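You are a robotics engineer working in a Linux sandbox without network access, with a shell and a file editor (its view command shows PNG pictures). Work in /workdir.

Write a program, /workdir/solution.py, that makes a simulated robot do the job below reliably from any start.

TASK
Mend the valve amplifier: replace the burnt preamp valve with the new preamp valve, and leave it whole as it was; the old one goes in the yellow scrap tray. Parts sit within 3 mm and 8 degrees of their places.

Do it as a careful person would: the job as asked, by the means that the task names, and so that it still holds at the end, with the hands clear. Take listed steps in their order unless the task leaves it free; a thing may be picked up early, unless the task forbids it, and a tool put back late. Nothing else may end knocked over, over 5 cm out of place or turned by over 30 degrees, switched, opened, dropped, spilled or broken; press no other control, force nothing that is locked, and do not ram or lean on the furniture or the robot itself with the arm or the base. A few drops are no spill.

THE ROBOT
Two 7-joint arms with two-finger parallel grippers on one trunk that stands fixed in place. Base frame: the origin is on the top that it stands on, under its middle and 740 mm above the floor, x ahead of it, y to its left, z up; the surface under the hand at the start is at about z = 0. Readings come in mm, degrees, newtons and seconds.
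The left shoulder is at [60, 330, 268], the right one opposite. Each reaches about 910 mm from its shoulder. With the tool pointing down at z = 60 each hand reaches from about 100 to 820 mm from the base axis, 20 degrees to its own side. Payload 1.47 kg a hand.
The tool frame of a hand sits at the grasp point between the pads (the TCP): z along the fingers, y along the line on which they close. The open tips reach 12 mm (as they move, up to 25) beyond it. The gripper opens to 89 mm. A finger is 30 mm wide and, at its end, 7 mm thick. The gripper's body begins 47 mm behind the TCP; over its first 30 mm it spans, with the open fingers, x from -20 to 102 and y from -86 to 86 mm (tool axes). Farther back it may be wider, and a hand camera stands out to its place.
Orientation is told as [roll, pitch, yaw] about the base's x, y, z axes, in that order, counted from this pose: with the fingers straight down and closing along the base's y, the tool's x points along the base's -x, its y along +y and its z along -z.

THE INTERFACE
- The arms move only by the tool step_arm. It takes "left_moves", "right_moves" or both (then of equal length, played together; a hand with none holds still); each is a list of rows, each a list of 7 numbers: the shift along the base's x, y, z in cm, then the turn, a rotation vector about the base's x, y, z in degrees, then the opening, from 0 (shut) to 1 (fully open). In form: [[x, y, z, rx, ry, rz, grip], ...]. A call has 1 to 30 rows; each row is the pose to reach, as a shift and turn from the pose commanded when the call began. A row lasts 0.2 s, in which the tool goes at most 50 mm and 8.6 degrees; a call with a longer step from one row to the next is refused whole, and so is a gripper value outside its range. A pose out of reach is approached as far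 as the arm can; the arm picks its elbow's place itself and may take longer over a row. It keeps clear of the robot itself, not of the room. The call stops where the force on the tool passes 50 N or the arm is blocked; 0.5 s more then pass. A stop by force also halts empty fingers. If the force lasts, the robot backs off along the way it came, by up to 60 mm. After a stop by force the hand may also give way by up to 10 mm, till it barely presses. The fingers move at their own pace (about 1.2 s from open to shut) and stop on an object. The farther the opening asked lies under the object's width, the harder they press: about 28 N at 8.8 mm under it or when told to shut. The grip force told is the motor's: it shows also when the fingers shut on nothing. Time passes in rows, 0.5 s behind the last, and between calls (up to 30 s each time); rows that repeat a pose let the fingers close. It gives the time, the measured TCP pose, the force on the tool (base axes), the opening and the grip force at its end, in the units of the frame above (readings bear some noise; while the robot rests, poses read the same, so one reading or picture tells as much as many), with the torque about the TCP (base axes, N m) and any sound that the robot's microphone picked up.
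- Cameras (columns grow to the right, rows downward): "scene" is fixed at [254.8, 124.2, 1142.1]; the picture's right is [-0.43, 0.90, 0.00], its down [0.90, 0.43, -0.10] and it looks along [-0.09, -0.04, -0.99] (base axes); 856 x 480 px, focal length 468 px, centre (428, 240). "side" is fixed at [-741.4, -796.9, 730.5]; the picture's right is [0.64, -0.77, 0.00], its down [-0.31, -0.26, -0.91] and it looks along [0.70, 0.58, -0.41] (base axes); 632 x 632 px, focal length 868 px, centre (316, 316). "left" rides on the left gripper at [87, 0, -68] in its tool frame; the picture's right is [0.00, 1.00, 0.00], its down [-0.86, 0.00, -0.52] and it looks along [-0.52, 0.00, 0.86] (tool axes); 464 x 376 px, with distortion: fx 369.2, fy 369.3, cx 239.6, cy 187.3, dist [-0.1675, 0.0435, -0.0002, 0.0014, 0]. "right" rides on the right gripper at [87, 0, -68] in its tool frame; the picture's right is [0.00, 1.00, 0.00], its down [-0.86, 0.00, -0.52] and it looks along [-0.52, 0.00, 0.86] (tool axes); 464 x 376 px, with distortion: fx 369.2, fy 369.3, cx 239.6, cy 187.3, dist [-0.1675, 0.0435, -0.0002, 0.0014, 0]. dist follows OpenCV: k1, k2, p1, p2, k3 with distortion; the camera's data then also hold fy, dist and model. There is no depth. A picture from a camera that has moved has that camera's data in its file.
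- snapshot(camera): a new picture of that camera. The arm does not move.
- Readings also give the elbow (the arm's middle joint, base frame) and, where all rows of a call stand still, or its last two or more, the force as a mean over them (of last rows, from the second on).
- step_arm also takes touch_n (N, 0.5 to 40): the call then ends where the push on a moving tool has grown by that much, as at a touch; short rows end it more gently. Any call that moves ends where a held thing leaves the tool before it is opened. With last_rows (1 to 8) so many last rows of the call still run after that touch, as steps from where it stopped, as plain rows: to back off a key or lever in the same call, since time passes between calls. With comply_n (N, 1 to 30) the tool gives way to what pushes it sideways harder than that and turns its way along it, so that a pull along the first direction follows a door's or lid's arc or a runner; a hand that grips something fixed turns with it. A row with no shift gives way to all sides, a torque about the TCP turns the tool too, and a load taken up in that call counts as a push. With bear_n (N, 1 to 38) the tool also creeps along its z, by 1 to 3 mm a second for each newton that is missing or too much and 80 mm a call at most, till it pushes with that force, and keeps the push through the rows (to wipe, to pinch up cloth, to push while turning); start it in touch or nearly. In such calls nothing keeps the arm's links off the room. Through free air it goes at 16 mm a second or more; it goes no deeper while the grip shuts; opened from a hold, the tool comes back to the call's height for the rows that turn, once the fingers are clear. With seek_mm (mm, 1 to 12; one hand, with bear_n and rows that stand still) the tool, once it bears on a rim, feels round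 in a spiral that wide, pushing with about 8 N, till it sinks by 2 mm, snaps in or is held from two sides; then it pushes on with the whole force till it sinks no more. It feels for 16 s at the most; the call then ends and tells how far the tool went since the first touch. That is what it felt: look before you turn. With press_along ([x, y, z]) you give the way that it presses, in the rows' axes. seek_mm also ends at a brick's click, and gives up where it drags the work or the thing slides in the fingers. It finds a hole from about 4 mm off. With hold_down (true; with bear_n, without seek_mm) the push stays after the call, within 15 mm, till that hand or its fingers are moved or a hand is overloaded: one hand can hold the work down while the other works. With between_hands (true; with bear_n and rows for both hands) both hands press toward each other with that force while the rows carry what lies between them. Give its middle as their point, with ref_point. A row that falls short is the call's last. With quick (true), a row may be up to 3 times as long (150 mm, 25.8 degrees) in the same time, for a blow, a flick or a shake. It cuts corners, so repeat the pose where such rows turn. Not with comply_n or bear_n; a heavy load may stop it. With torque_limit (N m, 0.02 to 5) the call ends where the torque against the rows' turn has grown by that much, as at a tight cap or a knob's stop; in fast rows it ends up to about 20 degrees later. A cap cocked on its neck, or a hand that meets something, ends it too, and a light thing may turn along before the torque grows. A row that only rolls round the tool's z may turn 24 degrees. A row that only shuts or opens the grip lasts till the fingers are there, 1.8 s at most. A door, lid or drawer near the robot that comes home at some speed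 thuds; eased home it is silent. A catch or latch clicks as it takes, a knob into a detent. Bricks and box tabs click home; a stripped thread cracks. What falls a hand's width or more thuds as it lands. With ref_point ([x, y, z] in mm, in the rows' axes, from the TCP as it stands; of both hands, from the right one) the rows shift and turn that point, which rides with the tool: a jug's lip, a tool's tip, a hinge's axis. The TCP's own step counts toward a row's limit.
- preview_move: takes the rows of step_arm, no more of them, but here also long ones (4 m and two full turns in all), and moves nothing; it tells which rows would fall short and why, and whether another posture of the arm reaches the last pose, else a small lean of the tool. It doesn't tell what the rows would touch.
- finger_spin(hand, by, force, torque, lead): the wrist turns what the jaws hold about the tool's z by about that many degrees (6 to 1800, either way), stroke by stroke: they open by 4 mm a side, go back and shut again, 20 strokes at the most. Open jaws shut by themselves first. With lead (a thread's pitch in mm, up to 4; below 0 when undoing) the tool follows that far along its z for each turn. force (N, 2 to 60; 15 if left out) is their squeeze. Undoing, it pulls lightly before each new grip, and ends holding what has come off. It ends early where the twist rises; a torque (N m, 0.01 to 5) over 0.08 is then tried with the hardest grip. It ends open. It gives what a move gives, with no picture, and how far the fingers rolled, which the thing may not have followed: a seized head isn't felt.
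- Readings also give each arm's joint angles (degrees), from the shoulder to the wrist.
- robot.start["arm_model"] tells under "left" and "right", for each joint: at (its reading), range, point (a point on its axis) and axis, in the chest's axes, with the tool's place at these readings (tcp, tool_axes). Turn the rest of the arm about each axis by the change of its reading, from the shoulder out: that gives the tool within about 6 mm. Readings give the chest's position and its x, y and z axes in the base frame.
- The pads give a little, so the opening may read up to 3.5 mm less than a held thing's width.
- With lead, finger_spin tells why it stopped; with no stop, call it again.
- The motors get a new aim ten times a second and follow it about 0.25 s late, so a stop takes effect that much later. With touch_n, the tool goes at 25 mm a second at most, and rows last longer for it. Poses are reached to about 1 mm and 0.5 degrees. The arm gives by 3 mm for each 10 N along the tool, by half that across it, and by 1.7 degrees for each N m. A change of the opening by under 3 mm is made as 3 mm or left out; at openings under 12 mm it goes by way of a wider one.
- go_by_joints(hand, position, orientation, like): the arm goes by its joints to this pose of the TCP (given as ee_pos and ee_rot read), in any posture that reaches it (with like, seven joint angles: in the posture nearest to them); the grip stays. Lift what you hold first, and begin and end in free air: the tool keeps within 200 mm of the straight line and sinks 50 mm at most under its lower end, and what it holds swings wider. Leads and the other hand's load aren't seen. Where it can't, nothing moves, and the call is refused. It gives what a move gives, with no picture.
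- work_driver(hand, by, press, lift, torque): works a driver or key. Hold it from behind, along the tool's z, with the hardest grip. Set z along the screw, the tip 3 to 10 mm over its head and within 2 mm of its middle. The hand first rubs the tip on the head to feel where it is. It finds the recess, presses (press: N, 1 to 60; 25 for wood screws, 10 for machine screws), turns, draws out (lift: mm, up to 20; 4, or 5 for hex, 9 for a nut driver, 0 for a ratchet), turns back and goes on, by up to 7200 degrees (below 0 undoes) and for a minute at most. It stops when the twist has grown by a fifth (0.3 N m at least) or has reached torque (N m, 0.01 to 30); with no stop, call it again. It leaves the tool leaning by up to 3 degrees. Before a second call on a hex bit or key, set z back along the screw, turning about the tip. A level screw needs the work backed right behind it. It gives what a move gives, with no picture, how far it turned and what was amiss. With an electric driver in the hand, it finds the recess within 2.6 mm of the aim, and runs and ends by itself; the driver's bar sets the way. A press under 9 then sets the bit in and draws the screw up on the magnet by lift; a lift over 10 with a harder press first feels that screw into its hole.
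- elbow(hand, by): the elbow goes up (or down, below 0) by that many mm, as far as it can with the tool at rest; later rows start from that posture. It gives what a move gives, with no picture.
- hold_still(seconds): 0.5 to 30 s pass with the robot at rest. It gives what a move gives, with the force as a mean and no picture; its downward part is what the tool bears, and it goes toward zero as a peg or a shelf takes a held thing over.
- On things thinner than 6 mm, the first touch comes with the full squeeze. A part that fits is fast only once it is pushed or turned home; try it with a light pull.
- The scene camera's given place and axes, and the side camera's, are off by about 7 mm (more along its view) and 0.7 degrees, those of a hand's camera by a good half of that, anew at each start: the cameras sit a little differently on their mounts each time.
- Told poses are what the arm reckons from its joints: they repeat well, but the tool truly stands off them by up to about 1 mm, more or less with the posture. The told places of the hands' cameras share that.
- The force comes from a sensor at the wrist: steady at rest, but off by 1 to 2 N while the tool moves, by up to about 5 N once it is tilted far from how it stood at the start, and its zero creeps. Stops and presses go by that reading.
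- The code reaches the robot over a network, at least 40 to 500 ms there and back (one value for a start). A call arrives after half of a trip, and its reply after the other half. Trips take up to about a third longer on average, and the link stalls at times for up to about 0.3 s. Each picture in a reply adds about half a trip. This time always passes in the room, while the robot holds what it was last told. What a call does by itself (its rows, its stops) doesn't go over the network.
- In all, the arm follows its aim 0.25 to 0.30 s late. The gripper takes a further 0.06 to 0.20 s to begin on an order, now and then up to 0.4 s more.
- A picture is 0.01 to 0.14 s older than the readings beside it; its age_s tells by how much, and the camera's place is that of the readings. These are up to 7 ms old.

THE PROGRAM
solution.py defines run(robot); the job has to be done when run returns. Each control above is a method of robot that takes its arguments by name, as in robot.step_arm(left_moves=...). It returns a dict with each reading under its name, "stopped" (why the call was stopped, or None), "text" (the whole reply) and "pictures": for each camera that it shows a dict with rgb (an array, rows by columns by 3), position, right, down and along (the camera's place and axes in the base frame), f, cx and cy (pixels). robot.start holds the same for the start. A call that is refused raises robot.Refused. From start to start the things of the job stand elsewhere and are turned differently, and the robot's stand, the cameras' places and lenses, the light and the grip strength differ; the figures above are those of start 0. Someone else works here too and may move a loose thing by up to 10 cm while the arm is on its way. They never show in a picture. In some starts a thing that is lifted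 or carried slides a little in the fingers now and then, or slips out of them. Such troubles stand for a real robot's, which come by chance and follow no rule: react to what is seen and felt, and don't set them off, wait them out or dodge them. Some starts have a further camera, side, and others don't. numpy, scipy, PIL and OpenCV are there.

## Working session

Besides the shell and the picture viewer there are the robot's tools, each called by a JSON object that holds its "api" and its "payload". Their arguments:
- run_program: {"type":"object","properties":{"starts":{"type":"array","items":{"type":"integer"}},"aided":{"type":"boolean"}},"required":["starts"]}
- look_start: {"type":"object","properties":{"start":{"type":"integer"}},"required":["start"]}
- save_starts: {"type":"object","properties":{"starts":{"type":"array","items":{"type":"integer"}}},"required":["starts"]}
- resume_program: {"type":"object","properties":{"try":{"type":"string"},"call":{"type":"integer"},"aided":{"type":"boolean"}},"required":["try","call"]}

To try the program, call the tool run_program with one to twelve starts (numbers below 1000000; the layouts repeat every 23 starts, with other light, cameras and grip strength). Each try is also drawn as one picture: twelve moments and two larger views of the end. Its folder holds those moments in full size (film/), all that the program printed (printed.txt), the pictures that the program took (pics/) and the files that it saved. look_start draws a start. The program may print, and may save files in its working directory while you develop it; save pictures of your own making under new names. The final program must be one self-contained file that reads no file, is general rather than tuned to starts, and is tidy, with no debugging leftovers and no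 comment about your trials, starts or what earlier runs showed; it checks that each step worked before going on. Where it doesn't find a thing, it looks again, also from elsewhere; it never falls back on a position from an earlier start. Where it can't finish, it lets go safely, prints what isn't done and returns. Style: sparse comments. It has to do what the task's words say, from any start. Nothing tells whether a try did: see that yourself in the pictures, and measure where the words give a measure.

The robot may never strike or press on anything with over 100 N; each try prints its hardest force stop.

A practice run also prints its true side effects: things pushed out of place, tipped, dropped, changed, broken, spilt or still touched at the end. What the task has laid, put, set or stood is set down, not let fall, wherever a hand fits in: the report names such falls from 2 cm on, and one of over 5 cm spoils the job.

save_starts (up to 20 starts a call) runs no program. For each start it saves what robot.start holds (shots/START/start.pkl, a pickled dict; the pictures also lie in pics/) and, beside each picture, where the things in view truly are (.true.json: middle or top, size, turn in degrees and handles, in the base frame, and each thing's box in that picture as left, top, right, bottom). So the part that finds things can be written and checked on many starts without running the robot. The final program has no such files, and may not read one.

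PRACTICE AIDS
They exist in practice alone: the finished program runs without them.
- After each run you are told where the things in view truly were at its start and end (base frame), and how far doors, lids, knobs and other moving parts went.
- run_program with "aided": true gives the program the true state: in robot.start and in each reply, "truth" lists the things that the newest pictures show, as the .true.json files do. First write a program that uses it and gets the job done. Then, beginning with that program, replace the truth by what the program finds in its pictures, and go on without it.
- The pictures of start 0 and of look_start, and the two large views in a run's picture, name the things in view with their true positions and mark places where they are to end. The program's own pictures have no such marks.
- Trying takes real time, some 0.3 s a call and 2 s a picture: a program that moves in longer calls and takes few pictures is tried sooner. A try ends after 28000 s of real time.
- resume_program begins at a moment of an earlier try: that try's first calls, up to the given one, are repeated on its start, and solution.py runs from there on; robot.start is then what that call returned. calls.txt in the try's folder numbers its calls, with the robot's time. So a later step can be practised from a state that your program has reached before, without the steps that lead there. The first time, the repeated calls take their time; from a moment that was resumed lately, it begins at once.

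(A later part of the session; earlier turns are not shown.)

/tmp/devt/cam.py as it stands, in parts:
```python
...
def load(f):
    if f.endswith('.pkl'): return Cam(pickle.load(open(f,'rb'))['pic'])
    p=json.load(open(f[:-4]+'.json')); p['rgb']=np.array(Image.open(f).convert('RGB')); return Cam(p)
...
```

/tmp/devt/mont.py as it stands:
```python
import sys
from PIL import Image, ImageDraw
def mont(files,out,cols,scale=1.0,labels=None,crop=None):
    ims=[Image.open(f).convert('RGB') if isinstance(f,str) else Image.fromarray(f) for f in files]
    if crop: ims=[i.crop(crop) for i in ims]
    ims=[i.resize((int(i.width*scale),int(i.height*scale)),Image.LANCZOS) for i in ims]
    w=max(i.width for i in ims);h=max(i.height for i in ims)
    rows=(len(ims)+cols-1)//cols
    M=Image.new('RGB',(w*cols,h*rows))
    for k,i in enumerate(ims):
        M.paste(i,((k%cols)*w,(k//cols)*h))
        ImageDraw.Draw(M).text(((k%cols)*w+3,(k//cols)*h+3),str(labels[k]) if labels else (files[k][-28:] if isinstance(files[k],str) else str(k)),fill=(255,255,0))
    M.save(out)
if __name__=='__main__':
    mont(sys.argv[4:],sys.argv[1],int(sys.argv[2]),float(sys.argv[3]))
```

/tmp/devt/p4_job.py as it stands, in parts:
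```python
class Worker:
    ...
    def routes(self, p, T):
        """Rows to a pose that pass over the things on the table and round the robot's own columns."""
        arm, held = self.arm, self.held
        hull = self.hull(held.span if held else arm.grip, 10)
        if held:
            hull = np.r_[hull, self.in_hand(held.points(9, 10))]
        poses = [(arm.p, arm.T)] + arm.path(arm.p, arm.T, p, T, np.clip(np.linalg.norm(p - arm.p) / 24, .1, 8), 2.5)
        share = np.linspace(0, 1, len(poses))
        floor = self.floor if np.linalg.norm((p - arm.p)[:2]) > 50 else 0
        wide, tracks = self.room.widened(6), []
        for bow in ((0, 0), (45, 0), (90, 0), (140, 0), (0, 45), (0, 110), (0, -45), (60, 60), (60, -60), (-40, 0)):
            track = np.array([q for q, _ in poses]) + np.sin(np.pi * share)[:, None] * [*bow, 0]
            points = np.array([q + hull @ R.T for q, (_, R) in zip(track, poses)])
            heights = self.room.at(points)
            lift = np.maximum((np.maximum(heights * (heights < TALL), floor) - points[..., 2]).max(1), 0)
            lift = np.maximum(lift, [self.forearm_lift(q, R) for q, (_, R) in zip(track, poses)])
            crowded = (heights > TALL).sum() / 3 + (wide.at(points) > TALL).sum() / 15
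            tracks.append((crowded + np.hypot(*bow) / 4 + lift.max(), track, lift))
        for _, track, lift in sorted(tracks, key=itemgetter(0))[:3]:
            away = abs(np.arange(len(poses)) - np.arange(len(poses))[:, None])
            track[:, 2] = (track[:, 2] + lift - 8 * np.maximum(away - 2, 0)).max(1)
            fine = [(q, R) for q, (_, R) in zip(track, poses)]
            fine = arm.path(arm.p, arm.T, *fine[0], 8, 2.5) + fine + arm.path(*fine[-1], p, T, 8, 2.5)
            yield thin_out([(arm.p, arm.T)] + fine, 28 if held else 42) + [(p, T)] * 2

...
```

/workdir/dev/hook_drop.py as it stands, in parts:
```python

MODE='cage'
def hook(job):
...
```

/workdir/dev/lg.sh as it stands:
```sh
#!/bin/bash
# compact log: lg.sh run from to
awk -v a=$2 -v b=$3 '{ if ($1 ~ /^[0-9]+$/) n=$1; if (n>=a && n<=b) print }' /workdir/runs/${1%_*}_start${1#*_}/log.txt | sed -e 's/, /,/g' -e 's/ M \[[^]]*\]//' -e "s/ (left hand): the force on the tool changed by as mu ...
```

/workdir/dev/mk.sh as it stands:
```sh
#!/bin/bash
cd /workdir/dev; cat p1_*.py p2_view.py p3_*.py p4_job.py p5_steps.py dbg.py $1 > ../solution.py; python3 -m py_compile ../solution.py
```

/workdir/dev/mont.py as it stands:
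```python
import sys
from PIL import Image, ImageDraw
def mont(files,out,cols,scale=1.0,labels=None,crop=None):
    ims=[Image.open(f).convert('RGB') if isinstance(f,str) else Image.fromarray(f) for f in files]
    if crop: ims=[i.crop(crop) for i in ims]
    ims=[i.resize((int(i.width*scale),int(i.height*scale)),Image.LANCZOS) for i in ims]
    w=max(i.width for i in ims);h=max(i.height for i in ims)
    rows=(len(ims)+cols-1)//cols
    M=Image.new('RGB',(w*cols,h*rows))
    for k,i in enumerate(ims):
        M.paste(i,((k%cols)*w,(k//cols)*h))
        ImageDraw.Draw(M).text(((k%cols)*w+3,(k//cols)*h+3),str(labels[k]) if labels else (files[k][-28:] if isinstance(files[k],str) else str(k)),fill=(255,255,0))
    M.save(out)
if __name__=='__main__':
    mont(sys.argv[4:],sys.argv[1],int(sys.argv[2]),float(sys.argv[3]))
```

```bash
cd /workdir/runs; for s in 0 1 2 3 4 6 7 8; do grep -h DROP 029_start$s/log.txt; python3 - <<E
import pickle
P=pickle.load(open('029_start$s/pics.pkl','rb'))
T=[t for p in P if p['tag']=='cage_far' for t in p['truth'] if t['name']=='valve cage'][0]
print($s,T['centre'],T['yaw'],T['tilt'],T.get('foot_top_z'))
E
done; python3 /workdir/dev/mont.py /tmp/m1.png 4 0.7 $(for s in 0 1 4 6 7 8; do ls 029_start$s/v*cage_far* | head -2; done)
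```

```text
DROP cage [186.7, 179.8, 244.8]
0 [20.0, 207.0, 46.0] -173.0 141 [-17.0, 110.0]
DROP cage [177.2, 143.0, 256.2]
1 [44.0, 183.0, 55.0] -157.0 180 [0.0, 110.0]
DROP cage [187.5, 157.4, 261.6]
2 [212.0, 122.0, 115.0] -89.0 1 [59.0, 171.0]
DROP cage [170.9, 136.3, 262.0]
3 [144.0, 85.0, 115.0] -89.0 0 [60.0, 170.0]
DROP cage [241.1, 304.7, 244.4]
4 [308.0, 232.0, 33.0] -88.0 90 [0.0, 66.0]
DROP cage [193.9, 179.2, 257.1]
6 [166.0, 151.0, 139.0] -89.0 44 [52.0, 226.0]
DROP cage [212.5, 244.0, 244.9]
7 [200.0, 210.0, 110.0] -91.0 36 [0.0, 219.0]
DROP cage [189.3, 179.4, 245.1]
8 [164.0, 204.0, 107.0] -93.0 48 [-11.0, 225.0]
```

View /tmp/m1.png

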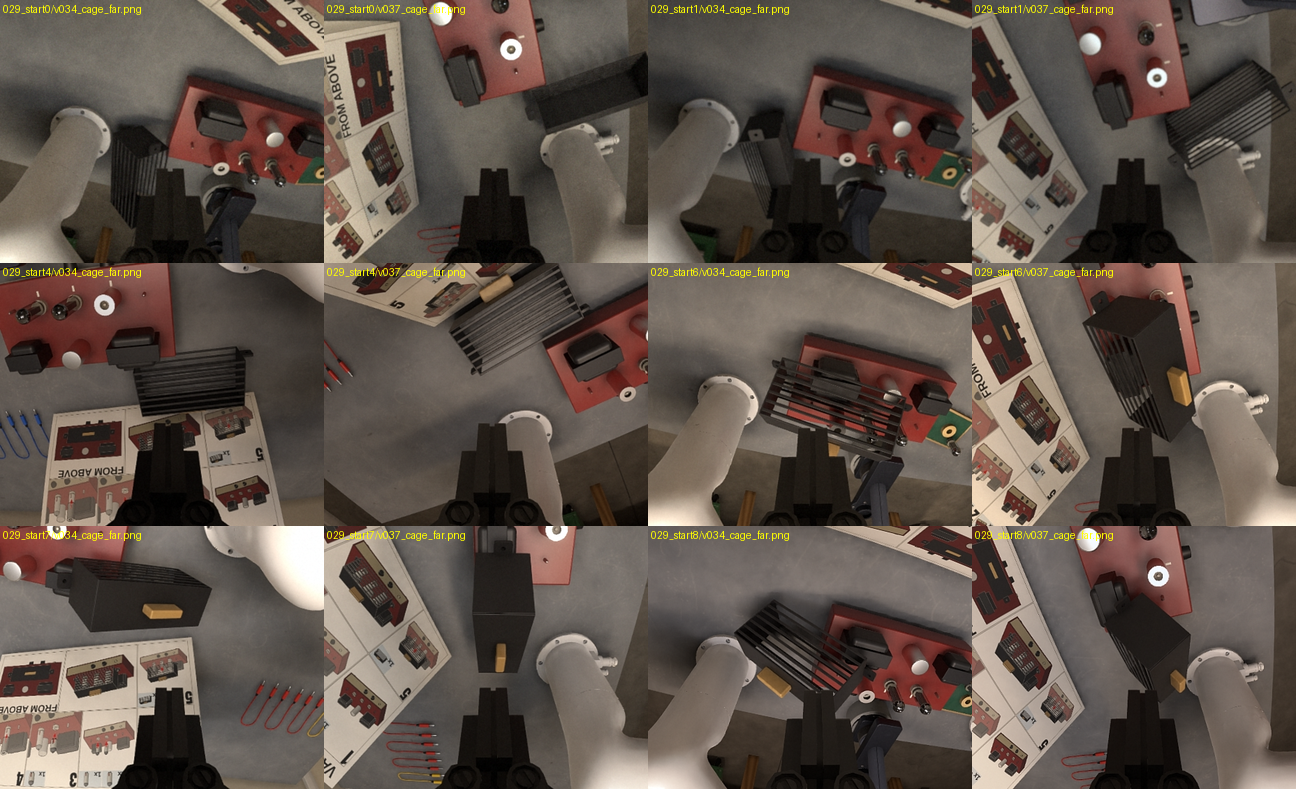

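```bash
cd /workdir/dev; sed -i "s/^MODE='cage'/MODE='rod'/" hook_drop.py; sed -i 's/28 if held else 42/44/' p4_job.py; ./mk.sh hook_drop.py
```

```text
(no output)
```

{"api": "run_program", "payload": {"starts": [0,1,2,3,4,6,7,8], "aided": true}}

```text
start 0: the program ran to its end; ended at 497 s after 305 calls; force stops 0; side effects: none; picture: runs/030_start0/film.png
truly, at the start (base frame, mm): new preamp valve middle [107.0, -235.0, 39.0], turned -140.0 degrees; power valve middle [135.0, 20.0, 100.0], turned -90.0 degrees; rectifier valve middle [135.0, -36.0, 96.0], turned -90.0 degrees; valve shield middle [135.0, 76.0, 89.0], turned -90.0 degrees; valve cage middle [135.0, 20.0, 115.0], turned -90.0 degrees; yellow scrap tray top [265.0, -332.0, 4.0], turned 90.0 degrees; amplifier leaflet middle [458.0, 176.0, 133.0], turned -109.0 degrees; valve amplifier middle [158.0, 20.0, 59.0], turned -90.0 degrees; blue mini plug middle [374.0, -152.0, 5.0], turned 90.0 degrees; blue harness lead middle [449.0, -170.0, 2.0]; blue mini plug middle [374.0, -188.0, 5.0], turned 90.0 degrees; blue mini plug middle [374.0, -222.0, 5.0], turned 90.0 degrees; blue harness lead middle [449.0, -240.0, 2.0]; blue mini plug middle [374.0, -258.0, 5.0], turned 90.0 degrees
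truly, at the end (base frame, mm): new preamp valve middle [135.0, 76.0, 89.0], turned -91.0 degrees; power valve middle [135.0, 20.0, 100.0], turned -90.0 degrees; rectifier valve middle [135.0, -36.0, 96.0], turned -90.0 degrees; valve shield middle [135.0, 76.0, 89.0], turned -84.0 degrees; valve cage middle [135.0, 20.0, 115.0], turned -90.0 degrees; burnt preamp valve middle [265.0, -331.0, 31.0], turned -178.0 degrees; yellow scrap tray top [265.0, -332.0, 4.0], turned 90.0 degrees; valve amplifier middle [158.0, 20.0, 59.0], turned -90.0 degrees; spare valve board middle [111.0, -202.0, 11.0], turned -77.0 degrees; amplifier leaflet middle [458.0, 176.0, 133.0], turned -109.0 degrees; blue mini plug middle [374.0, -152.0, 5.0], turned 90.0 degrees; blue mini plug middle [374.0, -188.0, 5.0], turned 90.0 degrees
Trouble: the arm was stopped on its way.
Trouble: the new valve did not come up.
Trouble: the new valve slipped out.
Trouble: the arm was stopped on its way.
Trouble: the cage did not come up.
The amplifier is mended.

start 1: the program ran to its end; ended at 288 s after 187 calls; force stops 0; side effects: none; picture: runs/030_start1/film.png
truly, at the start (base frame, mm): new preamp valve middle [131.0, -202.0, 39.0], turned -113.0 degrees; valve cage middle [135.0, 20.0, 115.0], turned -90.0 degrees; yellow scrap tray top [265.0, -332.0, 4.0], turned 90.0 degrees; amplifier leaflet middle [460.0, 141.0, 133.0], turned -88.0 degrees; valve amplifier middle [158.0, 20.0, 59.0], turned -90.0 degrees; yellow scrap tray middle [265.0, -332.0, 13.0], turned -90.0 degrees; blue mini plug middle [374.0, -152.0, 5.0], turned 90.0 degrees; blue mini plug middle [374.0, -258.0, 5.0], turned 90.0 degrees; blue mini plug middle [374.0, -292.0, 5.0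], turned 90.0 degrees; blue mini plug middle [374.0, -222.0, 5.0], turned 90.0 degrees; blue mini plug middle [374.0, -328.0, 5.0], turned 90.0 degrees; blue mini plug middle [374.0, -188.0, 5.0], turned 90.0 degrees
truly, at the end (base frame, mm): new preamp valve middle [131.0, -202.0, 39.0], turned -113.0 degrees; power valve middle [135.0, 20.0, 100.0], turned -90.0 degrees; rectifier valve middle [135.0, -36.0, 96.0], turned -90.0 degrees; valve shield middle [135.0, 76.0, 90.0], turned -90.0 degrees; valve cage middle [294.0, 482.0, 55.0], turned -90.0 degrees; burnt preamp valve middle [135.0, 76.0, 89.0], turned -90.0 degrees; yellow scrap tray top [265.0, -332.0, 4.0], turned 90.0 degrees; valve amplifier middle [158.0, 20.0, 59.0], turned -90.0 degrees; spare valve board middle [88.0, -197.0, 11.0], turned -93.0 degrees; blue mini plug middle [374.0, -152.0, 5.0], turned 90.0 degrees; blue mini plug middle [374.0, -188.0, 5.0], turned 90.0 degrees; yellow scrap tray middle [265.0, -332.0, 13.0], turned -90.0 degrees; blue mini plug middle [374.0, -222.0, 5.0], turned 90.0 degrees; blue mini plug middle [374.0, -258.0, 5.0], turned 90.0 degrees; blue mini plug middle [374.0, -292.0, 5.0], turned 90.0 degrees; blue mini plug middle [374.0, -328.0, 5.0], turned 90.0 degrees
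Trouble: the shield did not come up.
Trouble: the shield is nowhere to be seen.
Trouble: the shield is nowhere to be seen.
Trouble: the shield is nowhere to be seen.
Not done: take the shield off, put the burnt valve in the scrap tray, fit the new valve, put the shield back, put the cage back.

start 2: the program ran to its end; ended at 159 s after 83 calls; force stops 0; side effects: am burnt was dropped, not set down; picture: runs/030_start2/film.png
truly, at the start (base frame, mm): new preamp valve middle [115.0, -221.0, 39.0], turned 76.0 degrees; valve cage middle [135.0, 70.0, 115.0], turned -90.0 degrees; yellow scrap tray top [265.0, -282.0, 4.0], turned 90.0 degrees; amplifier leaflet middle [466.0, 230.0, 133.0], turned -84.0 degrees; blue mini plug middle [374.0, -208.0, 5.0], turned 90.0 degrees; blue mini plug middle [374.0, -172.0, 5.0], turned 90.0 degrees; blue mini plug middle [374.0, -242.0, 5.0], turned 90.0 degrees; blue mini plug middle [374.0, -138.0, 5.0], turned 90.0 degrees; blue mini plug middle [374.0, -278.0, 5.0], turned 90.0 degrees; blue mini plug middle [374.0, -102.0, 5.0], turned 90.0 degrees; yellow scrap tray middle [265.0, -282.0, 13.0], turned -90.0 degrees; blue harness lead middle [449.0, -189.0, 2.0]; blue harness lead middle [449.0, -259.0, 2.0]; blue harness lead middle [449.0, -119.0, 2.0]; valve amplifier middle [158.0, 70.0, 59.0], turned -90.0 degrees; spare valve board middle [127.0, -186.0, 11.0], turned -105.0 degrees
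truly, at the end (base frame, mm): new preamp valve middle [115.0, -221.0, 39.0], turned 76.0 degrees; power valve middle [135.0, 70.0, 100.0], turned -90.0 degrees; rectifier valve middle [135.0, 14.0, 96.0], turned -90.0 degrees; valve cage middle [252.0, 534.0, 55.0], turned -89.0 degrees; burnt preamp valve middle [197.0, -221.0, 11.0], turned -84.0 degrees; yellow scrap tray top [265.0, -282.0, 4.0], turned 90.0 degrees; spare valve board middle [127.0, -186.0, 11.0], turned -105.0 degrees; yellow scrap tray middle [265.0, -282.0, 13.0], turned -90.0 degrees; blue mini plug middle [374.0, -242.0, 5.0], turned 90.0 degrees; blue mini plug middle [374.0, -208.0, 5.0], turned 90.0 degrees; blue mini plug middle [374.0, -278.0, 5.0], turned 90.0 degrees; blue mini plug middle [374.0, -172.0, 5.0], turned 90.0 degrees; blue mini plug middle [374.0, -138.0, 5.0], turned 90.0 degrees; blue mini plug middle [374.0, -102.0, 5.0], turned 90.0 degrees; blue harness lead middle [449.0, -259.0, 2.0]; blue harness lead middle [449.0, -189.0, 2.0]
Trouble: the arm was stopped on its way.
Trouble: the burnt valve is out of reach.
Trouble: the burnt valve is out of reach.
Trouble: the burnt valve is out of reach.
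Not done: put the burnt valve in the scrap tray, fit the new valve, put the shield back, put the cage back.

start 3: the program ran to its end; ended at 681 s after 456 calls; force stops 0; side effects: none; picture: runs/030_start3/film.png
truly, at the start (base frame, mm): new preamp valve middle [148.0, -101.0, 27.0], turned -39.0 degrees; power valve middle [135.0, 70.0, 100.0], turned -90.0 degrees; rectifier valve middle [135.0, 14.0, 96.0], turned -90.0 degrees; valve shield middle [135.0, 126.0, 89.0], turned -90.0 degrees; valve cage middle [135.0, 70.0, 115.0], turned -90.0 degrees; yellow scrap tray top [265.0, -282.0, 4.0], turned 90.0 degrees; amplifier leaflet middle [450.0, 165.0, 133.0], turned -97.0 degrees; blue mini plug middle [374.0, -138.0, 5.0], turned 90.0 degrees; blue mini plug middle [374.0, -172.0, 5.0], turned 90.0 degrees; blue mini plug middle [374.0, -102.0, 5.0], turned 90.0 degrees; blue mini plug middle [374.0, -208.0, 5.0], turned 90.0 degrees; blue mini plug middle [374.0, -242.0, 5.0], turned 90.0 degrees; blue harness lead middle [449.0, -119.0, 2.0]; blue harness lead middle [449.0, -189.0, 2.0]; blue mini plug middle [374.0, -278.0, 5.0], turned 90.0 degrees; blue harness lead middle [449.0, -259.0, 2.0]
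truly, at the end (base frame, mm): new preamp valve middle [135.0, 126.0, 89.0], turned -91.0 degrees; power valve middle [135.0, 70.0, 100.0], turned -90.0 degrees; rectifier valve middle [135.0, 14.0, 96.0], turned -90.0 degrees; valve shield middle [135.0, 126.0, 89.0], turned 79.0 degrees; valve cage middle [218.0, 543.0, 33.0], turned -99.0 degrees; burnt preamp valve middle [268.0, -281.0, 31.0], turned -133.0 degrees; yellow scrap tray top [265.0, -282.0, 4.0], turned 90.0 degrees; red mini plug middle [374.0, 562.0, 5.0], turned 90.0 degrees; red mini plug middle [374.0, 598.0, 5.0], turned 90.0 degrees; red harness lead middle [449.0, 580.0, 2.0]; red mini plug middle [374.0, 632.0, 5.0], turned 90.0 degrees; red mini plug middle [374.0, 668.0, 5.0], turned 90.0 degrees; red harness lead middle [449.0, 650.0, 2.0]; red mini plug middle [374.0, 701.0, 5.0], turned 90.0 degrees; amplifier leaflet middle [450.0, 165.0, 133.0], turned -97.0 degrees
Trouble: the new valve did not come up.
Trouble: the new valve has turned in the fingers.
Trouble: the shield did not come up.
Trouble: the cage is not to be seen standing anywhere.
Trouble: the cage is not to be seen standing anywhere.
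Trouble: the cage is not to be seen standing anywhere.
Trouble: the cage is not to be seen standing anywhere.
Not done: put the cage back.

start 4: the program ran to its end; ended at 173 s after 107 calls; force stops 0; side effects: none; picture: runs/030_start4/film.png
truly, at the start (base frame, mm): new preamp valve middle [142.0, -214.0, 27.0], turned 44.0 degrees; valve cage middle [135.0, 70.0, 115.0], turned -90.0 degrees; yellow scrap tray top [265.0, -282.0, 4.0], turned 90.0 degrees; amplifier leaflet middle [453.0, 154.0, 133.0], turned -87.0 degrees; valve amplifier middle [158.0, 70.0, 59.0], turned -90.0 degrees; blue mini plug middle [374.0, -138.0, 5.0], turned 90.0 degrees; blue mini plug middle [374.0, -172.0, 5.0], turned 90.0 degrees; blue mini plug middle [374.0, -102.0, 5.0], turned 90.0 degrees
truly, at the end (base frame, mm): new preamp valve middle [142.0, -214.0, 27.0], turned 44.0 degrees; power valve middle [135.0, 70.0, 100.0], turned -90.0 degrees; rectifier valve middle [135.0, 14.0, 96.0], turned -90.0 degrees; valve shield middle [270.0, 277.0, 29.0], turned 0.0 degrees; valve cage middle [255.0, 531.0, 55.0], turned -90.0 degrees; burnt preamp valve middle [158.0, 120.0, 71.0], turned -169.0 degrees; yellow scrap tray top [265.0, -282.0, 4.0], turned 90.0 degrees; valve amplifier middle [158.0, 70.0, 59.0], turned -90.0 degrees; amplifier leaflet middle [453.0, 154.0, 133.0], turned -87.0 degrees; spare valve board middle [90.0, -156.0, 11.0], turned -84.0 degrees; blue mini plug middle [374.0, -102.0, 5.0], turned 90.0 degrees; blue mini plug middle [374.0, -138.0, 5.0], turned 90.0 degrees
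Trouble: the burnt valve did not come up.
Trouble: the fingers met something over the burnt valve.
Trouble: the burnt valve is out of reach.
Trouble: the burnt valve is out of reach.
Not done: put the burnt valve in the scrap tray, fit the new valve, put the shield back, put the cage back.

start 6: the program ran to its end; ended at 116 s after 71 calls; force stops 0; side effects: none; picture: runs/030_start6/film.png
truly, at the start (base frame, mm): new preamp valve middle [83.0, -166.0, 39.0], turned -61.0 degrees; valve cage middle [135.0, 70.0, 115.0], turned -90.0 degrees; yellow scrap tray top [265.0, -282.0, 4.0], turned 90.0 degrees; amplifier leaflet middle [457.0, 176.0, 133.0], turned -93.0 degrees; blue mini plug middle [374.0, -102.0, 5.0], turned 90.0 degrees; blue mini plug middle [374.0, -138.0, 5.0], turned 90.0 degrees; blue mini plug middle [374.0, -172.0, 5.0], turned 90.0 degrees; blue harness lead middle [449.0, -120.0, 2.0]; blue mini plug middle [374.0, -208.0, 5.0], turned 90.0 degrees; blue harness lead middle [449.0, -190.0, 2.0]; blue mini plug middle [374.0, -242.0, 5.0], turned 90.0 degrees; blue mini plug middle [374.0, -278.0, 5.0], turned 90.0 degrees; blue harness lead middle [449.0, -260.0, 2.0]; yellow scrap tray middle [265.0, -282.0, 13.0], turned -90.0 degrees; valve amplifier middle [158.0, 70.0, 59.0], turned -90.0 degrees; spare valve board middle [110.0, -146.0, 11.0], turned -102.0 degrees
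truly, at the end (base frame, mm): new preamp valve middle [83.0, -166.0, 39.0], turned -61.0 degrees; power valve middle [135.0, 70.0, 100.0], turned -90.0 degrees; rectifier valve middle [135.0, 14.0, 96.0], turned -90.0 degrees; valve shield middle [159.0, 155.0, 89.0], turned -75.0 degrees; valve cage middle [252.0, 534.0, 55.0], turned -90.0 degrees; burnt preamp valve middle [135.0, 126.0, 89.0], turned -90.0 degrees; yellow scrap tray top [265.0, -282.0, 4.0], turned 90.0 degrees; valve amplifier middle [158.0, 70.0, 59.0], turned -90.0 degrees; amplifier leaflet middle [457.0, 176.0, 133.0], turned -93.0 degrees; spare valve board middle [110.0, -146.0, 11.0], turned -102.0 degrees; blue mini plug middle [374.0, -102.0, 5.0], turned 90.0 degrees
Trouble: the arm was stopped on its way.
Trouble: the shield is out of reach.
Trouble: the shield is out of reach.
Trouble: the shield is out of reach.
Not done: take the shield off, put the burnt valve in the scrap tray, fit the new valve, put the shield back, put the cage back.

start 7: the program ran to its end; ended at 485 s after 294 calls; force stops 0; side effects: none; picture: runs/030_start7/film.png
truly, at the start (base frame, mm): new preamp valve middle [67.0, -219.0, 39.0], turned -20.0 degrees; power valve middle [135.0, 20.0, 100.0], turned -90.0 degrees; rectifier valve middle [135.0, -36.0, 96.0], turned -90.0 degrees; valve shield middle [135.0, 76.0, 89.0], turned -90.0 degrees; valve cage middle [135.0, 20.0, 115.0], turned -90.0 degrees; yellow scrap tray top [265.0, -332.0, 4.0], turned 90.0 degrees; amplifier leaflet middle [456.0, 154.0, 133.0], turned -69.0 degrees; blue mini plug middle [374.0, -222.0, 5.0], turned 90.0 degrees; blue mini plug middle [374.0, -258.0, 5.0], turned 90.0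 degrees; blue mini plug middle [374.0, -188.0, 5.0], turned 90.0 degrees; blue mini plug middle [374.0, -292.0, 5.0], turned 90.0 degrees; blue mini plug middle [374.0, -152.0, 5.0], turned 90.0 degrees; valve amplifier middle [158.0, 20.0, 59.0], turned -90.0 degrees; yellow scrap tray middle [265.0, -332.0, 13.0], turned -90.0 degrees; blue mini plug middle [374.0, -328.0, 5.0], turned 90.0 degrees; blue harness lead middle [449.0, -239.0, 2.0]
truly, at the end (base frame, mm): new preamp valve middle [135.0, 76.0, 89.0], turned -90.0 degrees; power valve middle [135.0, 20.0, 100.0], turned -90.0 degrees; rectifier valve middle [135.0, -36.0, 96.0], turned -90.0 degrees; valve shield middle [135.0, 76.0, 89.0], turned -100.0 degrees; valve cage middle [135.0, 20.0, 115.0], turned -90.0 degrees; yellow scrap tray top [265.0, -332.0, 4.0], turned 90.0 degrees; valve amplifier middle [158.0, 20.0, 59.0], turned -90.0 degrees; spare valve board middle [102.0, -213.0, 11.0], turned -92.0 degrees; amplifier leaflet middle [456.0, 154.0, 133.0], turned -69.0 degrees; blue mini plug middle [374.0, -152.0, 5.0], turned 90.0 degrees; blue mini plug middle [374.0, -188.0, 5.0], turned 90.0 degrees
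Trouble: the burnt valve did not come up.
Trouble: the arm was stopped on its way.
The amplifier is mended.

start 8: the program ran to its end; ended at 249 s after 164 calls; force stops 0; side effects: am burnt was dropped, not set down; picture: runs/030_start8/film.png
truly, at the start (base frame, mm): new preamp valve middle [145.0, -181.0, 39.0], turned 73.0 degrees; power valve middle [135.0, 20.0, 100.0], turned -90.0 degrees; rectifier valve middle [135.0, -36.0, 96.0], turned -90.0 degrees; valve shield middle [135.0, 76.0, 89.0], turned -90.0 degrees; valve cage middle [135.0, 20.0, 115.0], turned -90.0 degrees; yellow scrap tray top [265.0, -332.0, 4.0], turned 90.0 degrees; amplifier leaflet middle [449.0, 138.0, 133.0], turned -91.0 degrees; valve amplifier middle [158.0, 20.0, 59.0], turned -90.0 degrees; blue mini plug middle [374.0, -152.0, 5.0], turned 90.0 degrees; blue mini plug middle [374.0, -292.0, 5.0], turned 90.0 degrees; blue mini plug middle [374.0, -258.0, 5.0], turned 90.0 degrees; blue mini plug middle [374.0, -328.0, 5.0], turned 90.0 degrees; blue harness lead middle [449.0, -169.0, 2.0]; blue mini plug middle [374.0, -222.0, 5.0], turned 90.0 degrees; blue mini plug middle [374.0, -188.0, 5.0], turned 90.0 degrees; yellow scrap tray middle [265.0, -332.0, 13.0], turned -90.0 degrees
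truly, at the end (base frame, mm): new preamp valve middle [145.0, -181.0, 39.0], turned 73.0 degrees; power valve middle [135.0, 20.0, 100.0], turned -90.0 degrees; rectifier valve middle [135.0, -36.0, 96.0], turned -90.0 degrees; valve shield middle [264.0, 240.0, 29.0], turned -45.0 degrees; valve cage middle [294.0, 482.0, 55.0], turned -90.0 degrees; burnt preamp valve middle [152.0, -52.0, 71.0], turned 160.0 degrees; yellow scrap tray top [265.0, -332.0, 4.0], turned 90.0 degrees; valve amplifier middle [158.0, 20.0, 59.0], turned -90.0 degrees; spare valve board middle [106.0, -206.0, 11.0], turned -91.0 degrees; blue mini plug middle [374.0, -152.0, 5.0], turned 90.0 degrees; blue mini plug middle [374.0, -188.0, 5.0], turned 90.0 degrees; blue mini plug middle [374.0, -222.0, 5.0], turned 90.0 degrees; amplifier leaflet middle [449.0, 138.0, 133.0], turned -91.0 degrees; yellow scrap tray middle [265.0, -332.0, 13.0], turned -90.0 degrees; blue mini plug middle [374.0, -258.0, 5.0], turned 90.0 degrees
Trouble: the arm was stopped on its way.
Trouble: the burnt valve did not come up.
Trouble: the arm was stopped on its way.
Trouble: the burnt valve is out of reach.
Trouble: the burnt valve is out of reach.
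Not done: put the burnt valve in the scrap tray, fit the new valve, put the shield back, put the cage back.
```

```bash
cd /workdir/runs; grep -h "PLAN\|DROP" 030_start{0,1,2,3,4,6,7,8}/log.txt | cut -c1-150; grep -c leant 030*/log.txt; python3 /workdir/dev/mont.py /tmp/m1.png 4 0.7 $(for s in 2 4 8; do ls 030_start$s/v*near* | tail -3; done)  $(ls 030_start6/v*near* | tail -3)
```

```text
PLAN [[np.str_('new valve'), 0, 6], [np.str_('burnt valve'), 0, 21]]
DROP burnt valve [215.7, -245.2, 256.4]
DROP new valve [112.7, -232.4, 78.8]
PLAN [[np.str_('shield'), 0, 10], [np.str_('burnt valve'), 0, 6]]
DROP shield [135.0, 76.1, 165.3]
PLAN [[np.str_('burnt valve'), 0, 25], [np.str_('shield'), 1, 8]]
DROP burnt valve [221.7, -234.8, 258.8]
PLAN [[np.str_('new valve'), 0, 9], [np.str_('shield'), 1, 6]]
DROP new valve [146.6, -101.6, 81.1]
DROP shield [273.3, 301.4, 70.4]
PLAN [[np.str_('new valve'), 0, 23], [np.str_('burnt valve'), 0, 6]]
DROP burnt valve [135.9, 125.0, 131.5]
PLAN [[np.str_('shield'), 0, 15], [np.str_('burnt valve'), 0, 30]]
DROP shield [170.2, 166.8, 182.0]
PLAN [[np.str_('burnt valve'), 0, 11], [np.str_('new valve'), 0, 32]]
DROP burnt valve [135.8, 75.6, 169.3]
DROP new valve [295.2, -139.9, 122.0]
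PLAN [[np.str_('burnt valve'), 0, 9], [np.str_('new valve'), 0, 10]]
DROP burnt valve [135.1, 76.5, 153.5]
030_start0/log.txt:0
030_start1/log.txt:0
030_start2/log.txt:0
030_start3/log.txt:0
030_start4/log.txt:0
030_start6/log.txt:0
030_start7/log.txt:0
030_start8/log.txt:0
```

View /tmp/m1.png

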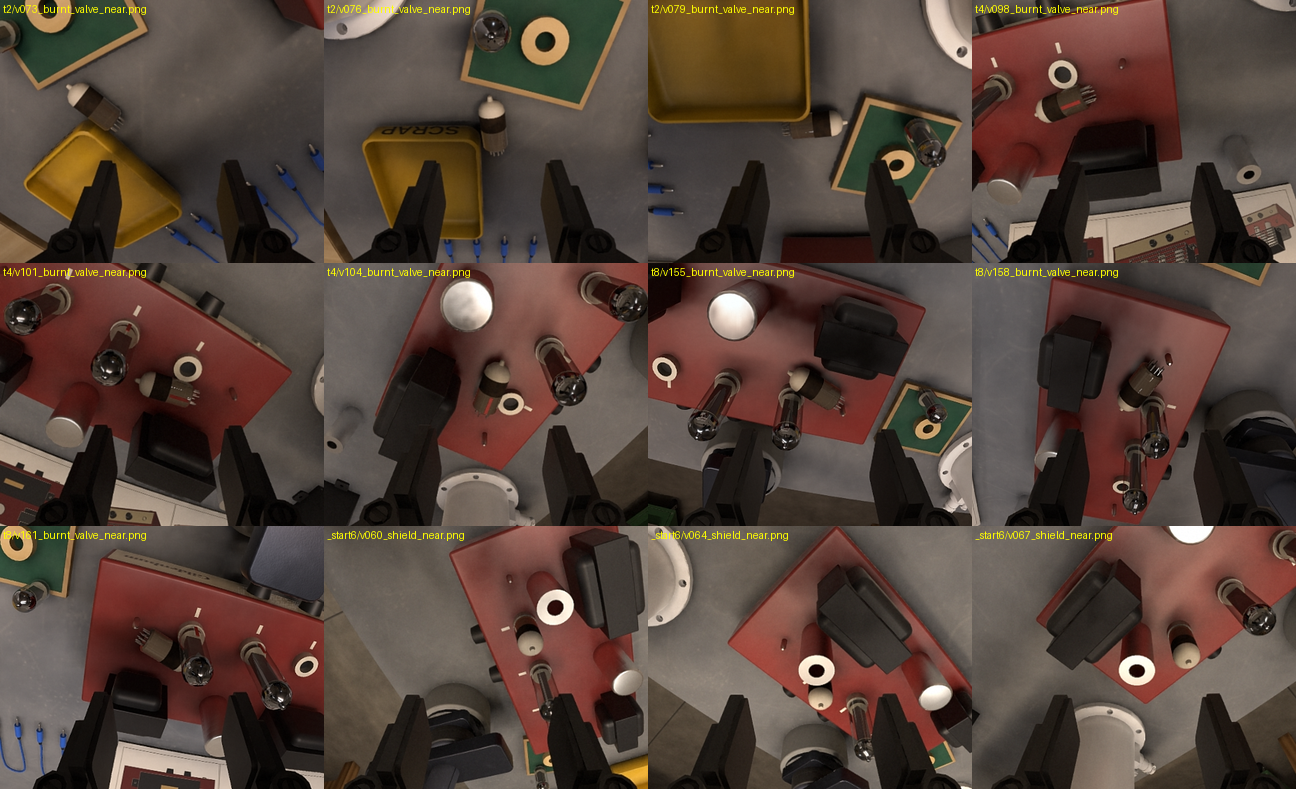

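```bash
cd /workdir/dev; grep -n "TROUBLE\|DROP\|left the tool" ../runs/030_start{0,3,8}/log.txt | sed -E 's/ M \[[^]]*\]//; s/ J \[[^]]*\]//; s/the commanded pose.*//; s/, /,/g; s/..\/runs\///' | cut -c1-190; python3 - <<'E'
import pickle
P=pickle.load(open('/workdir/runs/030_start3/pics.pkl','rb')); last=None
for p in P:
    for t in p['truth']:
        if t['name']=='valve cage' and t['centre']!=last: print(p['n'],p['tag'],t['centre'],t['tilt']); last=t['centre']
E
```

```text
030_start0/log.txt:64:DROP burnt valve [215.7,-245.2,256.4]
030_start0/log.txt:65:TROUBLE the arm was stopped on its way
030_start0/log.txt:137:DROP new valve [112.7,-232.4,78.8]
030_start0/log.txt:138:TROUBLE the new valve did not come up | T [107.0,-234.0,39.0] -141.0 2
030_start0/log.txt:142:TROUBLE the new valve slipped out | T [303.0,-191.0,27.0] -120.0 1
030_start0/log.txt:263:254 step l t 408.8 [207.3,230.2,251.2] [-0.2,-0.4,90.2] F [0.0,-0.4,0.3] w 0.0  ['heard: thud','stopped in row 7 (left hand): the held thing left the tool; 
030_start0/log.txt:264:TROUBLE the arm was stopped on its way | T [233.0,309.0,55.0] -89.0 0
030_start0/log.txt:283:273 step l t 440.0 [233.2,308.6,162.3] [-0.3,-0.6,90.9] F [-0.2,-0.1,0.6] w 0.0  ['stopped in row 12 (left hand): the held thing left the tool; 
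030_start0/log.txt:284:TROUBLE the cage did not come up | T [229.0,309.0,55.0] -89.0 0
030_start3/log.txt:109:DROP new valve [146.6,-101.6,81.1]
030_start3/log.txt:110:TROUBLE the new valve did not come up | T [146.0,-101.0,27.0] -39.0 0
030_start3/log.txt:149:TROUBLE the new valve has turned in the fingers | T [134.0,127.0,131.0] -106.0 1
030_start3/log.txt:211:DROP shield [273.3,301.4,70.4]
030_start3/log.txt:212:TROUBLE the shield did not come up | T [273.0,302.0,29.0] -27.0 0
030_start3/log.txt:350:TROUBLE the cage is not to be seen standing anywhere | T [218.0,543.0,33.0] -99.0 90
030_start3/log.txt:385:TROUBLE the cage is not to be seen standing anywhere | T [218.0,543.0,33.0] -99.0 90
030_start3/log.txt:420:TROUBLE the cage is not to be seen standing anywhere | T [218.0,543.0,33.0] -99.0 90
030_start3/log.txt:455:TROUBLE the cage is not to be seen standing anywhere | T [218.0,543.0,33.0] -99.0 90
030_start8/log.txt:34:29 step l t 43.1 [291.9,477.6,190.3] [0.1,0.3,90.0] F [-0.4,0.3,0.2] w 0.0  ['stopped in row 15 (left hand): the held thing left the tool; 
030_start8/log.txt:35:TROUBLE the arm was stopped on its way | T [267.0,408.0,55.0] -89.0 0
030_start8/log.txt:84:DROP burnt valve [135.1,76.5,153.5]
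030_start8/log.txt:85:TROUBLE the burnt valve did not come up | T [122.0,116.0,71.0] -160.0 90
030_start8/log.txt:136:140 step l t 210.9 [173.3,-57.3,214.3] [0.0,0.4,-25.4] F [0.1,-0.3,-0.1] w 13.9  ['stopped in row 7 (left hand): the held thing left the tool; 
030_start8/log.txt:137:TROUBLE the arm was stopped on its way
030_start8/log.txt:155:TROUBLE the burnt valve is out of reach | T [152.0,-52.0,71.0] 160.0 90
030_start8/log.txt:157:TROUBLE the burnt valve is out of reach | T [152.0,-52.0,71.0] 160.0 90
5 survey [135.0, 70.0, 115.0] 0
37 shield_over [254.0, 530.0, 55.0] 0
236 shield_over [218.0, 543.0, 33.0] 90
```

```bash
cd /workdir/dev; ./lg.sh 030_3 196 280 200 | grep -v "snap\|^refit" | sed "s/\['head pan.*//" | cut -c1-190
```

```text
196 308.5 [274.3,300.3,69.8] [-0.1,0.2,74.6] F [-2.2,-0.1,8.4] w 25.6 J [17,-38,-14,178,-13,40,-89]  
197 309.5 [274.0,300.3,69.8] [-0.1,0.2,74.6] F [-0.3,0.5,0.6] w 25.6 J [17,-38,-14,178,-13,40,-89] {'touch_n': 2} ["stopped in row 2 TOUCH
198 310.3 [272.5,300.3,92.1] [-0.1,0.1,74.6] F [-0.1,0.2,-0.3] w 25.6 J [17,-44,-13,176,-12,47,-89]  
200 312.3 [288.6,245.9,69.0] [-0.3,0.2,74.5] F [-1.0,-0.5,5.9] w 25.6 J [26,-28,-7,173,-6,35,-81]  
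201 313.2 [288.0,245.9,68.9] [-0.2,0.2,74.6] F [0.1,0.4,0.6] w 25.6 J [26,-28,-7,173,-6,35,-81] {'touch_n': 2} ["stopped in row 2 TOUCH
202 314.1 [287.4,245.9,92.9] [-0.2,0.2,74.6] F [0.0,0.3,-0.1] w 25.6 J [26,-34,-7,171,-6,42,-81]  
204 316.3 [282.4,352.2,67.9] [0.1,0.0,89.6] F [-1.2,0.0,5.6] w 25.6 J [7,-35,-19,176,-17,38,-84]  
205 317.0 [282.4,352.1,68.0] [0.2,0.0,89.5] F [-0.3,0.4,0.2] w 25.6 J [7,-35,-19,176,-17,39,-84] {'touch_n': 2} ["stopped in row 1 TOUCH
206 317.8 [281.7,350.2,92.4] [0.2,0.0,89.5] F [-0.4,0.1,-0.5] w 25.6 J [8,-41,-17,174,-16,47,-84]  
208 321.6 [384.5,502.0,68.1] [-0.2,0.1,149.7] F [-0.6,0.6,2.6] w 25.6 J [-2,-2,-25,149,-2,32,-56]  
209 322.6 [384.5,502.0,68.1] [-0.2,0.1,149.8] F [-0.1,0.3,0.8] w 25.6 J [-2,-2,-25,149,-2,32,-56] {'touch_n': 2} ["stopped in row 2 TOUCH
210 323.4 [383.2,500.9,92.4] [-0.2,0.0,149.7] F [-0.3,0.6,-0.1] w 25.6 J [-2,-7,-25,149,-5,37,-54]  
212 328.7 [291.0,124.6,67.9] [-0.3,0.0,29.6] F [-0.7,-0.4,4.2] w 25.6 J [46,-12,-5,161,-2,31,-107]  
213 329.8 [291.2,125.0,68.0] [-0.2,0.0,29.5] F [-0.3,0.0,0.6] w 25.6 J [46,-12,-5,161,-2,31,-107] {'touch_n': 2} ["stopped in row 2 TOUCH
214 330.5 [291.0,126.8,92.1] [-0.2,0.0,29.6] F [-0.1,0.4,-0.3] w 25.6 J [46,-17,-5,160,-2,37,-107]  
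216 333.2 [320.6,316.6,67.8] [-0.2,-0.1,29.6] F [-0.9,0.4,3.2] w 25.6 J [26,-25,-28,169,-21,35,-133]  
217 334.1 [320.5,316.7,67.8] [-0.2,0.0,29.6] F [-0.7,0.6,1.0] w 25.6 J [26,-25,-28,169,-21,35,-133] {'touch_n': 2} ["stopped in row 2 TOUCH
218 334.9 [321.6,314.5,92.3] [-0.2,0.0,29.6] F [-0.2,0.2,-0.1] w 25.6 J [26,-31,-27,167,-20,42,-132]  
220 338.6 [318.4,389.4,67.2] [-0.2,-0.2,104.7] F [-0.2,0.3,4.0] w 25.6 J [3,-23,-20,169,-14,33,-77]  
221 339.6 [318.2,389.4,67.3] [0.0,-0.2,104.7] F [-0.6,0.1,1.6] w 25.6 J [4,-23,-20,169,-14,34,-77] {'touch_n': 2} ["stopped in row 2 TOUCH
222 340.6 [318.4,390.4,92.3] [-0.1,-0.2,104.7] F [-0.2,0.3,0.1] w 25.6 J [3,-29,-19,167,-14,41,-77]  
224 344.4 [354.3,459.2,67.2] [-0.3,0.0,164.5] F [-0.4,1.6,2.7] w 25.6 J [-9,-10,-15,158,-5,31,-35]  
225 345.4 [354.0,459.0,67.1] [-0.1,-0.1,164.5] F [-0.5,0.4,0.9] w 25.6 J [-9,-10,-15,158,-5,31,-35] {'touch_n': 2} ["stopped in row 2 TOUCH
226 346.3 [353.8,459.0,92.4] [-0.1,0.0,164.5] F [0.1,0.6,-0.3] w 25.6 J [-9,-15,-14,157,-6,37,-34]  
228 350.6 [125.9,603.2,66.4] [-0.2,0.0,164.5] F [0.2,0.3,0.1] w 25.6 J [-32,-26,-51,164,-34,37,-67]  
229 352.1 [126.1,602.6,59.6] [-0.1,0.0,164.5] F [-0.2,-0.1,0.9] w 25.6 J [-31,-24,-52,165,-34,35,-67] {'touch_n': 2} ["stopped in row 4 TOUCH
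230 353.3 [126.1,602.6,59.5] [-0.1,0.0,164.5] F [-0.2,0.2,0.2] w 39.7 J [-31,-24,-52,165,-34,35,-67]  
231 354.9 [125.8,602.6,102.1] [-0.2,0.0,164.5] F [-0.3,0.3,0.1] w 39.7 J [-34,-34,-46,162,-33,48,-66]  
232 358.6 [125.8,602.5,101.9] [-0.1,0.0,164.5] F [-0.1,0.1,-0.1] w 43.7 J [-34,-34,-46,162,-33,48,-66]  
233 elbo l t 360.1 [126.1,602.5,101.9] [-0.1,-0.1,164.4] F [0.1,0.4,0.1] w 43.7 J [-69,-26,-7,164,-4,41,-88] {'by': 120} ['left hand out of reach,approached as far as the arm can: row 1']
235 361.6 [125.8,602.5,101.7] [-0.1,-0.1,149.7] F [-0.1,0.1,0.2] w 43.7 J [-66,-26,-10,164,-7,41,-101]  
grasp 13.71 44 [126.27 602.55  60.2 ] [  0.    -0.   149.82]
237 362.9 [126.5,602.5,162.9] [-0.2,-0.2,149.7] F [-0.1,0.2,0.2] w 43.7 J [-67,-34,-8,158,-5,55,-101]  
238 363.9 [126.5,602.8,161.6] [-0.2,-0.1,149.7] F [-0.1,0.4,0.1] w 55.6 J [-67,-34,-8,159,-6,55,-101]  
240 365.9 [80.6,506.5,272.7] [-0.3,-0.1,124.9] F [-0.1,0.2,0.2] w 55.6 J [-64,-66,-10,154,-9,91,-124]  
243 367.8 [201.6,565.2,272.5] [-0.1,0.1,149.7] F [-0.1,0.0,0.2] w 55.6 J [-66,-41,5,144,3,76,-93]  
246 372.1 [143.1,685.7,272.7] [-0.2,0.0,-105.3] F [0.0,0.2,0.3] w 55.6 J [-94,-22,15,131,5,71,-7]  
lead [107.65 605.61   0.   166.81  90.  ] -0.95
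249 378.1 [115.4,599.1,135.4] [-0.2,-0.1,-15.0] F [0.0,0.4,0.0] w 55.6 J [-109,-37,31,161,23,53,68]  
252 381.8 [134.8,619.3,135.2] [-0.2,0.0,-105.2] F [0.2,0.4,-0.1] w 55.6 J [-91,-27,17,158,10,48,-8]  
255 385.4 [155.2,599.6,135.1] [-0.2,-0.1,165.0] F [0.0,0.6,0.1] w 55.6 J [-72,-29,2,160,1,48,-86]  
found [109.87 608.39   0.   163.7   90.  ] 0.81 | T [136.0,600.0,13.0] 74.0 90
257 390.9 [155.2,599.6,135.1] [-0.2,-0.1,165.1] F [0.0,0.6,-0.1] w 43.7 J [-72,-29,2,160,1,48,-86]  
259 396.4 [130.7,603.0,80.5] [9.3,-27.5,-35.7] F [0.3,0.1,0.0] w 43.7 J [-95,-12,3,158,37,50,25]  
260 397.8 [129.3,602.9,73.7] [0.2,-31.9,-16.5] F [0.4,0.4,-0.3] w 43.7 J [-96,-9,2,157,39,51,38]  
grasp 87.76 44 [128.69 602.89  31.23] [ -4.55 -31.78 -15.87]
sight [ 1.84 -4.47  0.  ] -1.82 | T [136.0,600.0,13.0] 74.0 90
262 398.9 [129.3,603.0,73.8] [0.3,-31.9,-16.5] F [0.5,0.4,-0.1] w 43.7 J [-96,-9,2,157,39,51,38]  
263 401.5 [128.8,602.8,30.6] [0.3,-32.0,-16.6] F [0.4,0.3,-0.1] w 43.7 J [-95,0,1,157,45,44,30] {'touch_n': 4} 
264 402.9 [128.7,602.8,30.6] [0.3,-32.0,-16.6] F [0.4,0.4,0.2] w 25.6 J [-95,0,1,157,45,44,30]  
265 405.5 [128.6,602.6,61.1] [0.3,-32.0,-16.5] F [0.1,0.2,-0.2] w 25.6 J [-95,-6,1,157,41,49,36]  
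267 411.1 [146.2,685.4,218.7] [3.7,7.6,-171.0] F [0.1,0.3,0.0] w 25.6 J [-77,-18,-3,137,8,62,-75]  
268 413.5 [152.2,714.2,267.2] [0.2,0.1,134.6] F [0.1,0.2,0.1] w 25.6 J [-71,-15,-4,126,-1,69,-120]  
270 416.4 [151.9,714.3,237.2] [0.0,58.0,134.8] F [0.5,-0.2,-1.1] w 25.6 J [-82,20,-17,99,36,111,-149]  
272 418.4 [152.2,714.1,52.9] [0.1,58.0,134.8] F [0.1,0.2,-0.6] w 25.6 J [-84,38,-13,104,38,92,-162]  
273 420.6 [152.3,714.1,37.7] [0.1,58.0,134.8] F [0.2,0.1,0.1] w 25.6 J [-84,40,-13,104,38,91,-163] {'touch_n': 2} ["stopped in row 8 TOUCH
274 421.7 [152.3,714.1,37.6] [0.1,58.0,134.8] F [0.3,0.0,-0.6] w 39.7 J [-84,40,-13,104,38,91,-163]  
275 423.6 [152.5,714.3,93.5] [0.1,58.0,134.8] F [0.0,0.1,-0.8] w 39.7 J [-84,33,-13,105,37,96,-159]  
276 427.2 [152.5,714.2,93.3] [0.1,58.0,134.8] F [0.4,0.2,-0.9] w 43.7 J [-84,33,-13,105,37,96,-159]  
278 430.0 [165.6,701.3,92.8] [-0.2,0.1,134.7] F [0.0,0.1,0.2] w 43.7 J [-62,-2,-12,145,0,37,-119]  
grasp 13.67 44 [164.71 701.61  51.34] [  0.    -0.   134.82]
280 431.1 [163.6,703.2,93.9] [-0.1,0.1,134.7] F [0.0,0.1,0.2] w 43.7 J [-62,-2,-12,144,0,37,-119]  
```

```bash
cd /workdir/dev; ./lg.sh 030_8 128 142 200 | grep -v "snap\|^refit" | sed "s/\['head pan.*//" | cut -c1-190;  ./lg.sh 030_4 78 96 200 | grep -v "snap\|^refit" | sed "s/\['head pan.*//" | cut -c1-190; cat /tmp/train_v.txt | tail
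```

```text
128 196.5 [119.4,95.1,188.9] [0.1,0.3,90.0] F [0.2,-0.5,0.3] w 72.0 J [79,-47,-3,161,-2,65,-11]  
130 199.6 [121.2,116.6,131.1] [0.3,0.5,19.3] F [0.1,-0.2,0.2] w 72.0 J [92,-49,-21,170,-18,58,-72]  
grasp 259.18 72.0 [121.3  116.85  89.5 ] [ 0.    0.   19.13]
sight [-0.2  0.4  0. ] 2.93 | T [122.0,116.0,71.0] -160.0 90
132 200.8 [121.3,116.6,131.2] [0.3,0.5,19.3] F [0.1,-0.3,0.1] w 72.0 J [92,-49,-21,170,-18,58,-72]  
133 203.4 [121.2,116.8,88.9] [0.3,0.5,19.3] F [0.0,0.0,0.2] w 72.0 J [91,-42,-23,174,-20,47,-72] {'touch_n': 4} 
134 205.3 [121.9,116.0,90.6] [-0.2,0.5,19.4] F [0.4,-1.3,2.5] w 54.0 J [91,-42,-23,175,-20,47,-72]  
135 207.9 [121.6,116.4,119.4] [0.2,0.4,19.3] F [0.0,-0.3,0.0] w 54.0 J [92,-48,-22,172,-19,55,-72]  
136 preview left hand would fall short: row 13,14 (row 13: the arm would meet the other arm; short by 11.0 mm and 1.0 degrees; no c
137 preview left hand would fall short: row 14,15 (row 14: the arm would meet the other arm; short by 12.0 mm and 1.0 degrees; no c
138 preview left hand would fall short: row 15,16 (row 15: the arm would meet the other arm; short by 8.0 mm and 1.0 degrees; no cl
140 210.9 [173.3,-57.3,214.3] [0.0,0.4,-25.4] F [0.1,-0.3,-0.1] w 13.9 J [116,-15,-40,131,-10,61,-122]  ['stopped in row 7 (left hand): the held thing left the tool; the commanded pose is no
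TROUBLE the arm was stopped on its way
141 212.5 [173.4,-56.9,260.3] [-0.2,0.4,-25.3] F [-0.1,0.2,-0.1] w 0.0 J [115,-17,-37,125,-11,68,-122]  
142 214.1 [173.4,-57.5,259.9] [-0.1,0.4,-25.3] F [0.1,-0.1,-0.3] w 50.9 J [115,-17,-37,125,-11,68,-122]  
found [158.54 107.29  60.   278.68  90.  ] 2.9 | T [158.0,120.0,71.0] -169.0 90
79 126.7 [140.4,109.0,184.6] [-0.1,-0.1,30.2] F [0.0,0.2,0.1] w 28.9 J [92,-51,-20,162,-17,68,-63]  
81 129.9 [151.2,111.9,132.8] [-18.0,-0.1,98.9] F [0.0,0.3,-0.2] w 28.9 J [74,-44,8,170,-15,54,8]  
grasp 401.72 29 [151.14 111.73  90.95] [-13.3  -15.49  97.77]
sight [-0.57 -0.83  0.  ] 2.37 | T [158.0,120.0,71.0] -169.0 90
83 131.2 [151.2,111.9,132.9] [-18.0,0.0,98.9] F [0.0,0.1,-0.1] w 28.9 J [74,-44,8,170,-15,54,8]  
84 133.1 [150.8,111.4,112.3] [-18.0,-0.1,98.8] F [-0.8,-0.5,-0.7] w 28.9 J [73,-40,9,172,-15,48,10] {'touch_n': 4} ["stopped in row 6 TOUCH
TROUBLE the fingers met something over the burnt valve | T [158.0,120.0,71.0] -169.0 90
85 135.9 [150.9,111.9,213.0] [-18.0,0.0,98.8] F [0.1,0.3,-0.1] w 28.9 J [74,-51,7,160,-12,70,2]  
86 137.4 [150.9,111.8,212.9] [-18.0,0.0,98.8] F [0.3,0.3,0.1] w 50.9 J [74,-51,7,160,-12,70,3]  
88 141.4 [192.6,128.4,319.4] [-0.2,0.0,-164.9] F [0.1,0.1,-0.2] w 50.9 J [44,-47,7,139,5,87,64]  
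91 145.9 [156.5,34.1,296.8] [-0.1,-0.2,90.2] F [0.0,0.0,0.0] w 50.9 J [76,-33,-3,135,-1,77,-16]  
94 149.7 [72.1,120.5,297.0] [0.0,-0.1,0.2] F [-0.1,0.0,0.1] w 50.9 J [101,-56,-8,147,-7,88,-83]  
lead [160.52 108.48  60.   282.1   90.  ] 3.13
```

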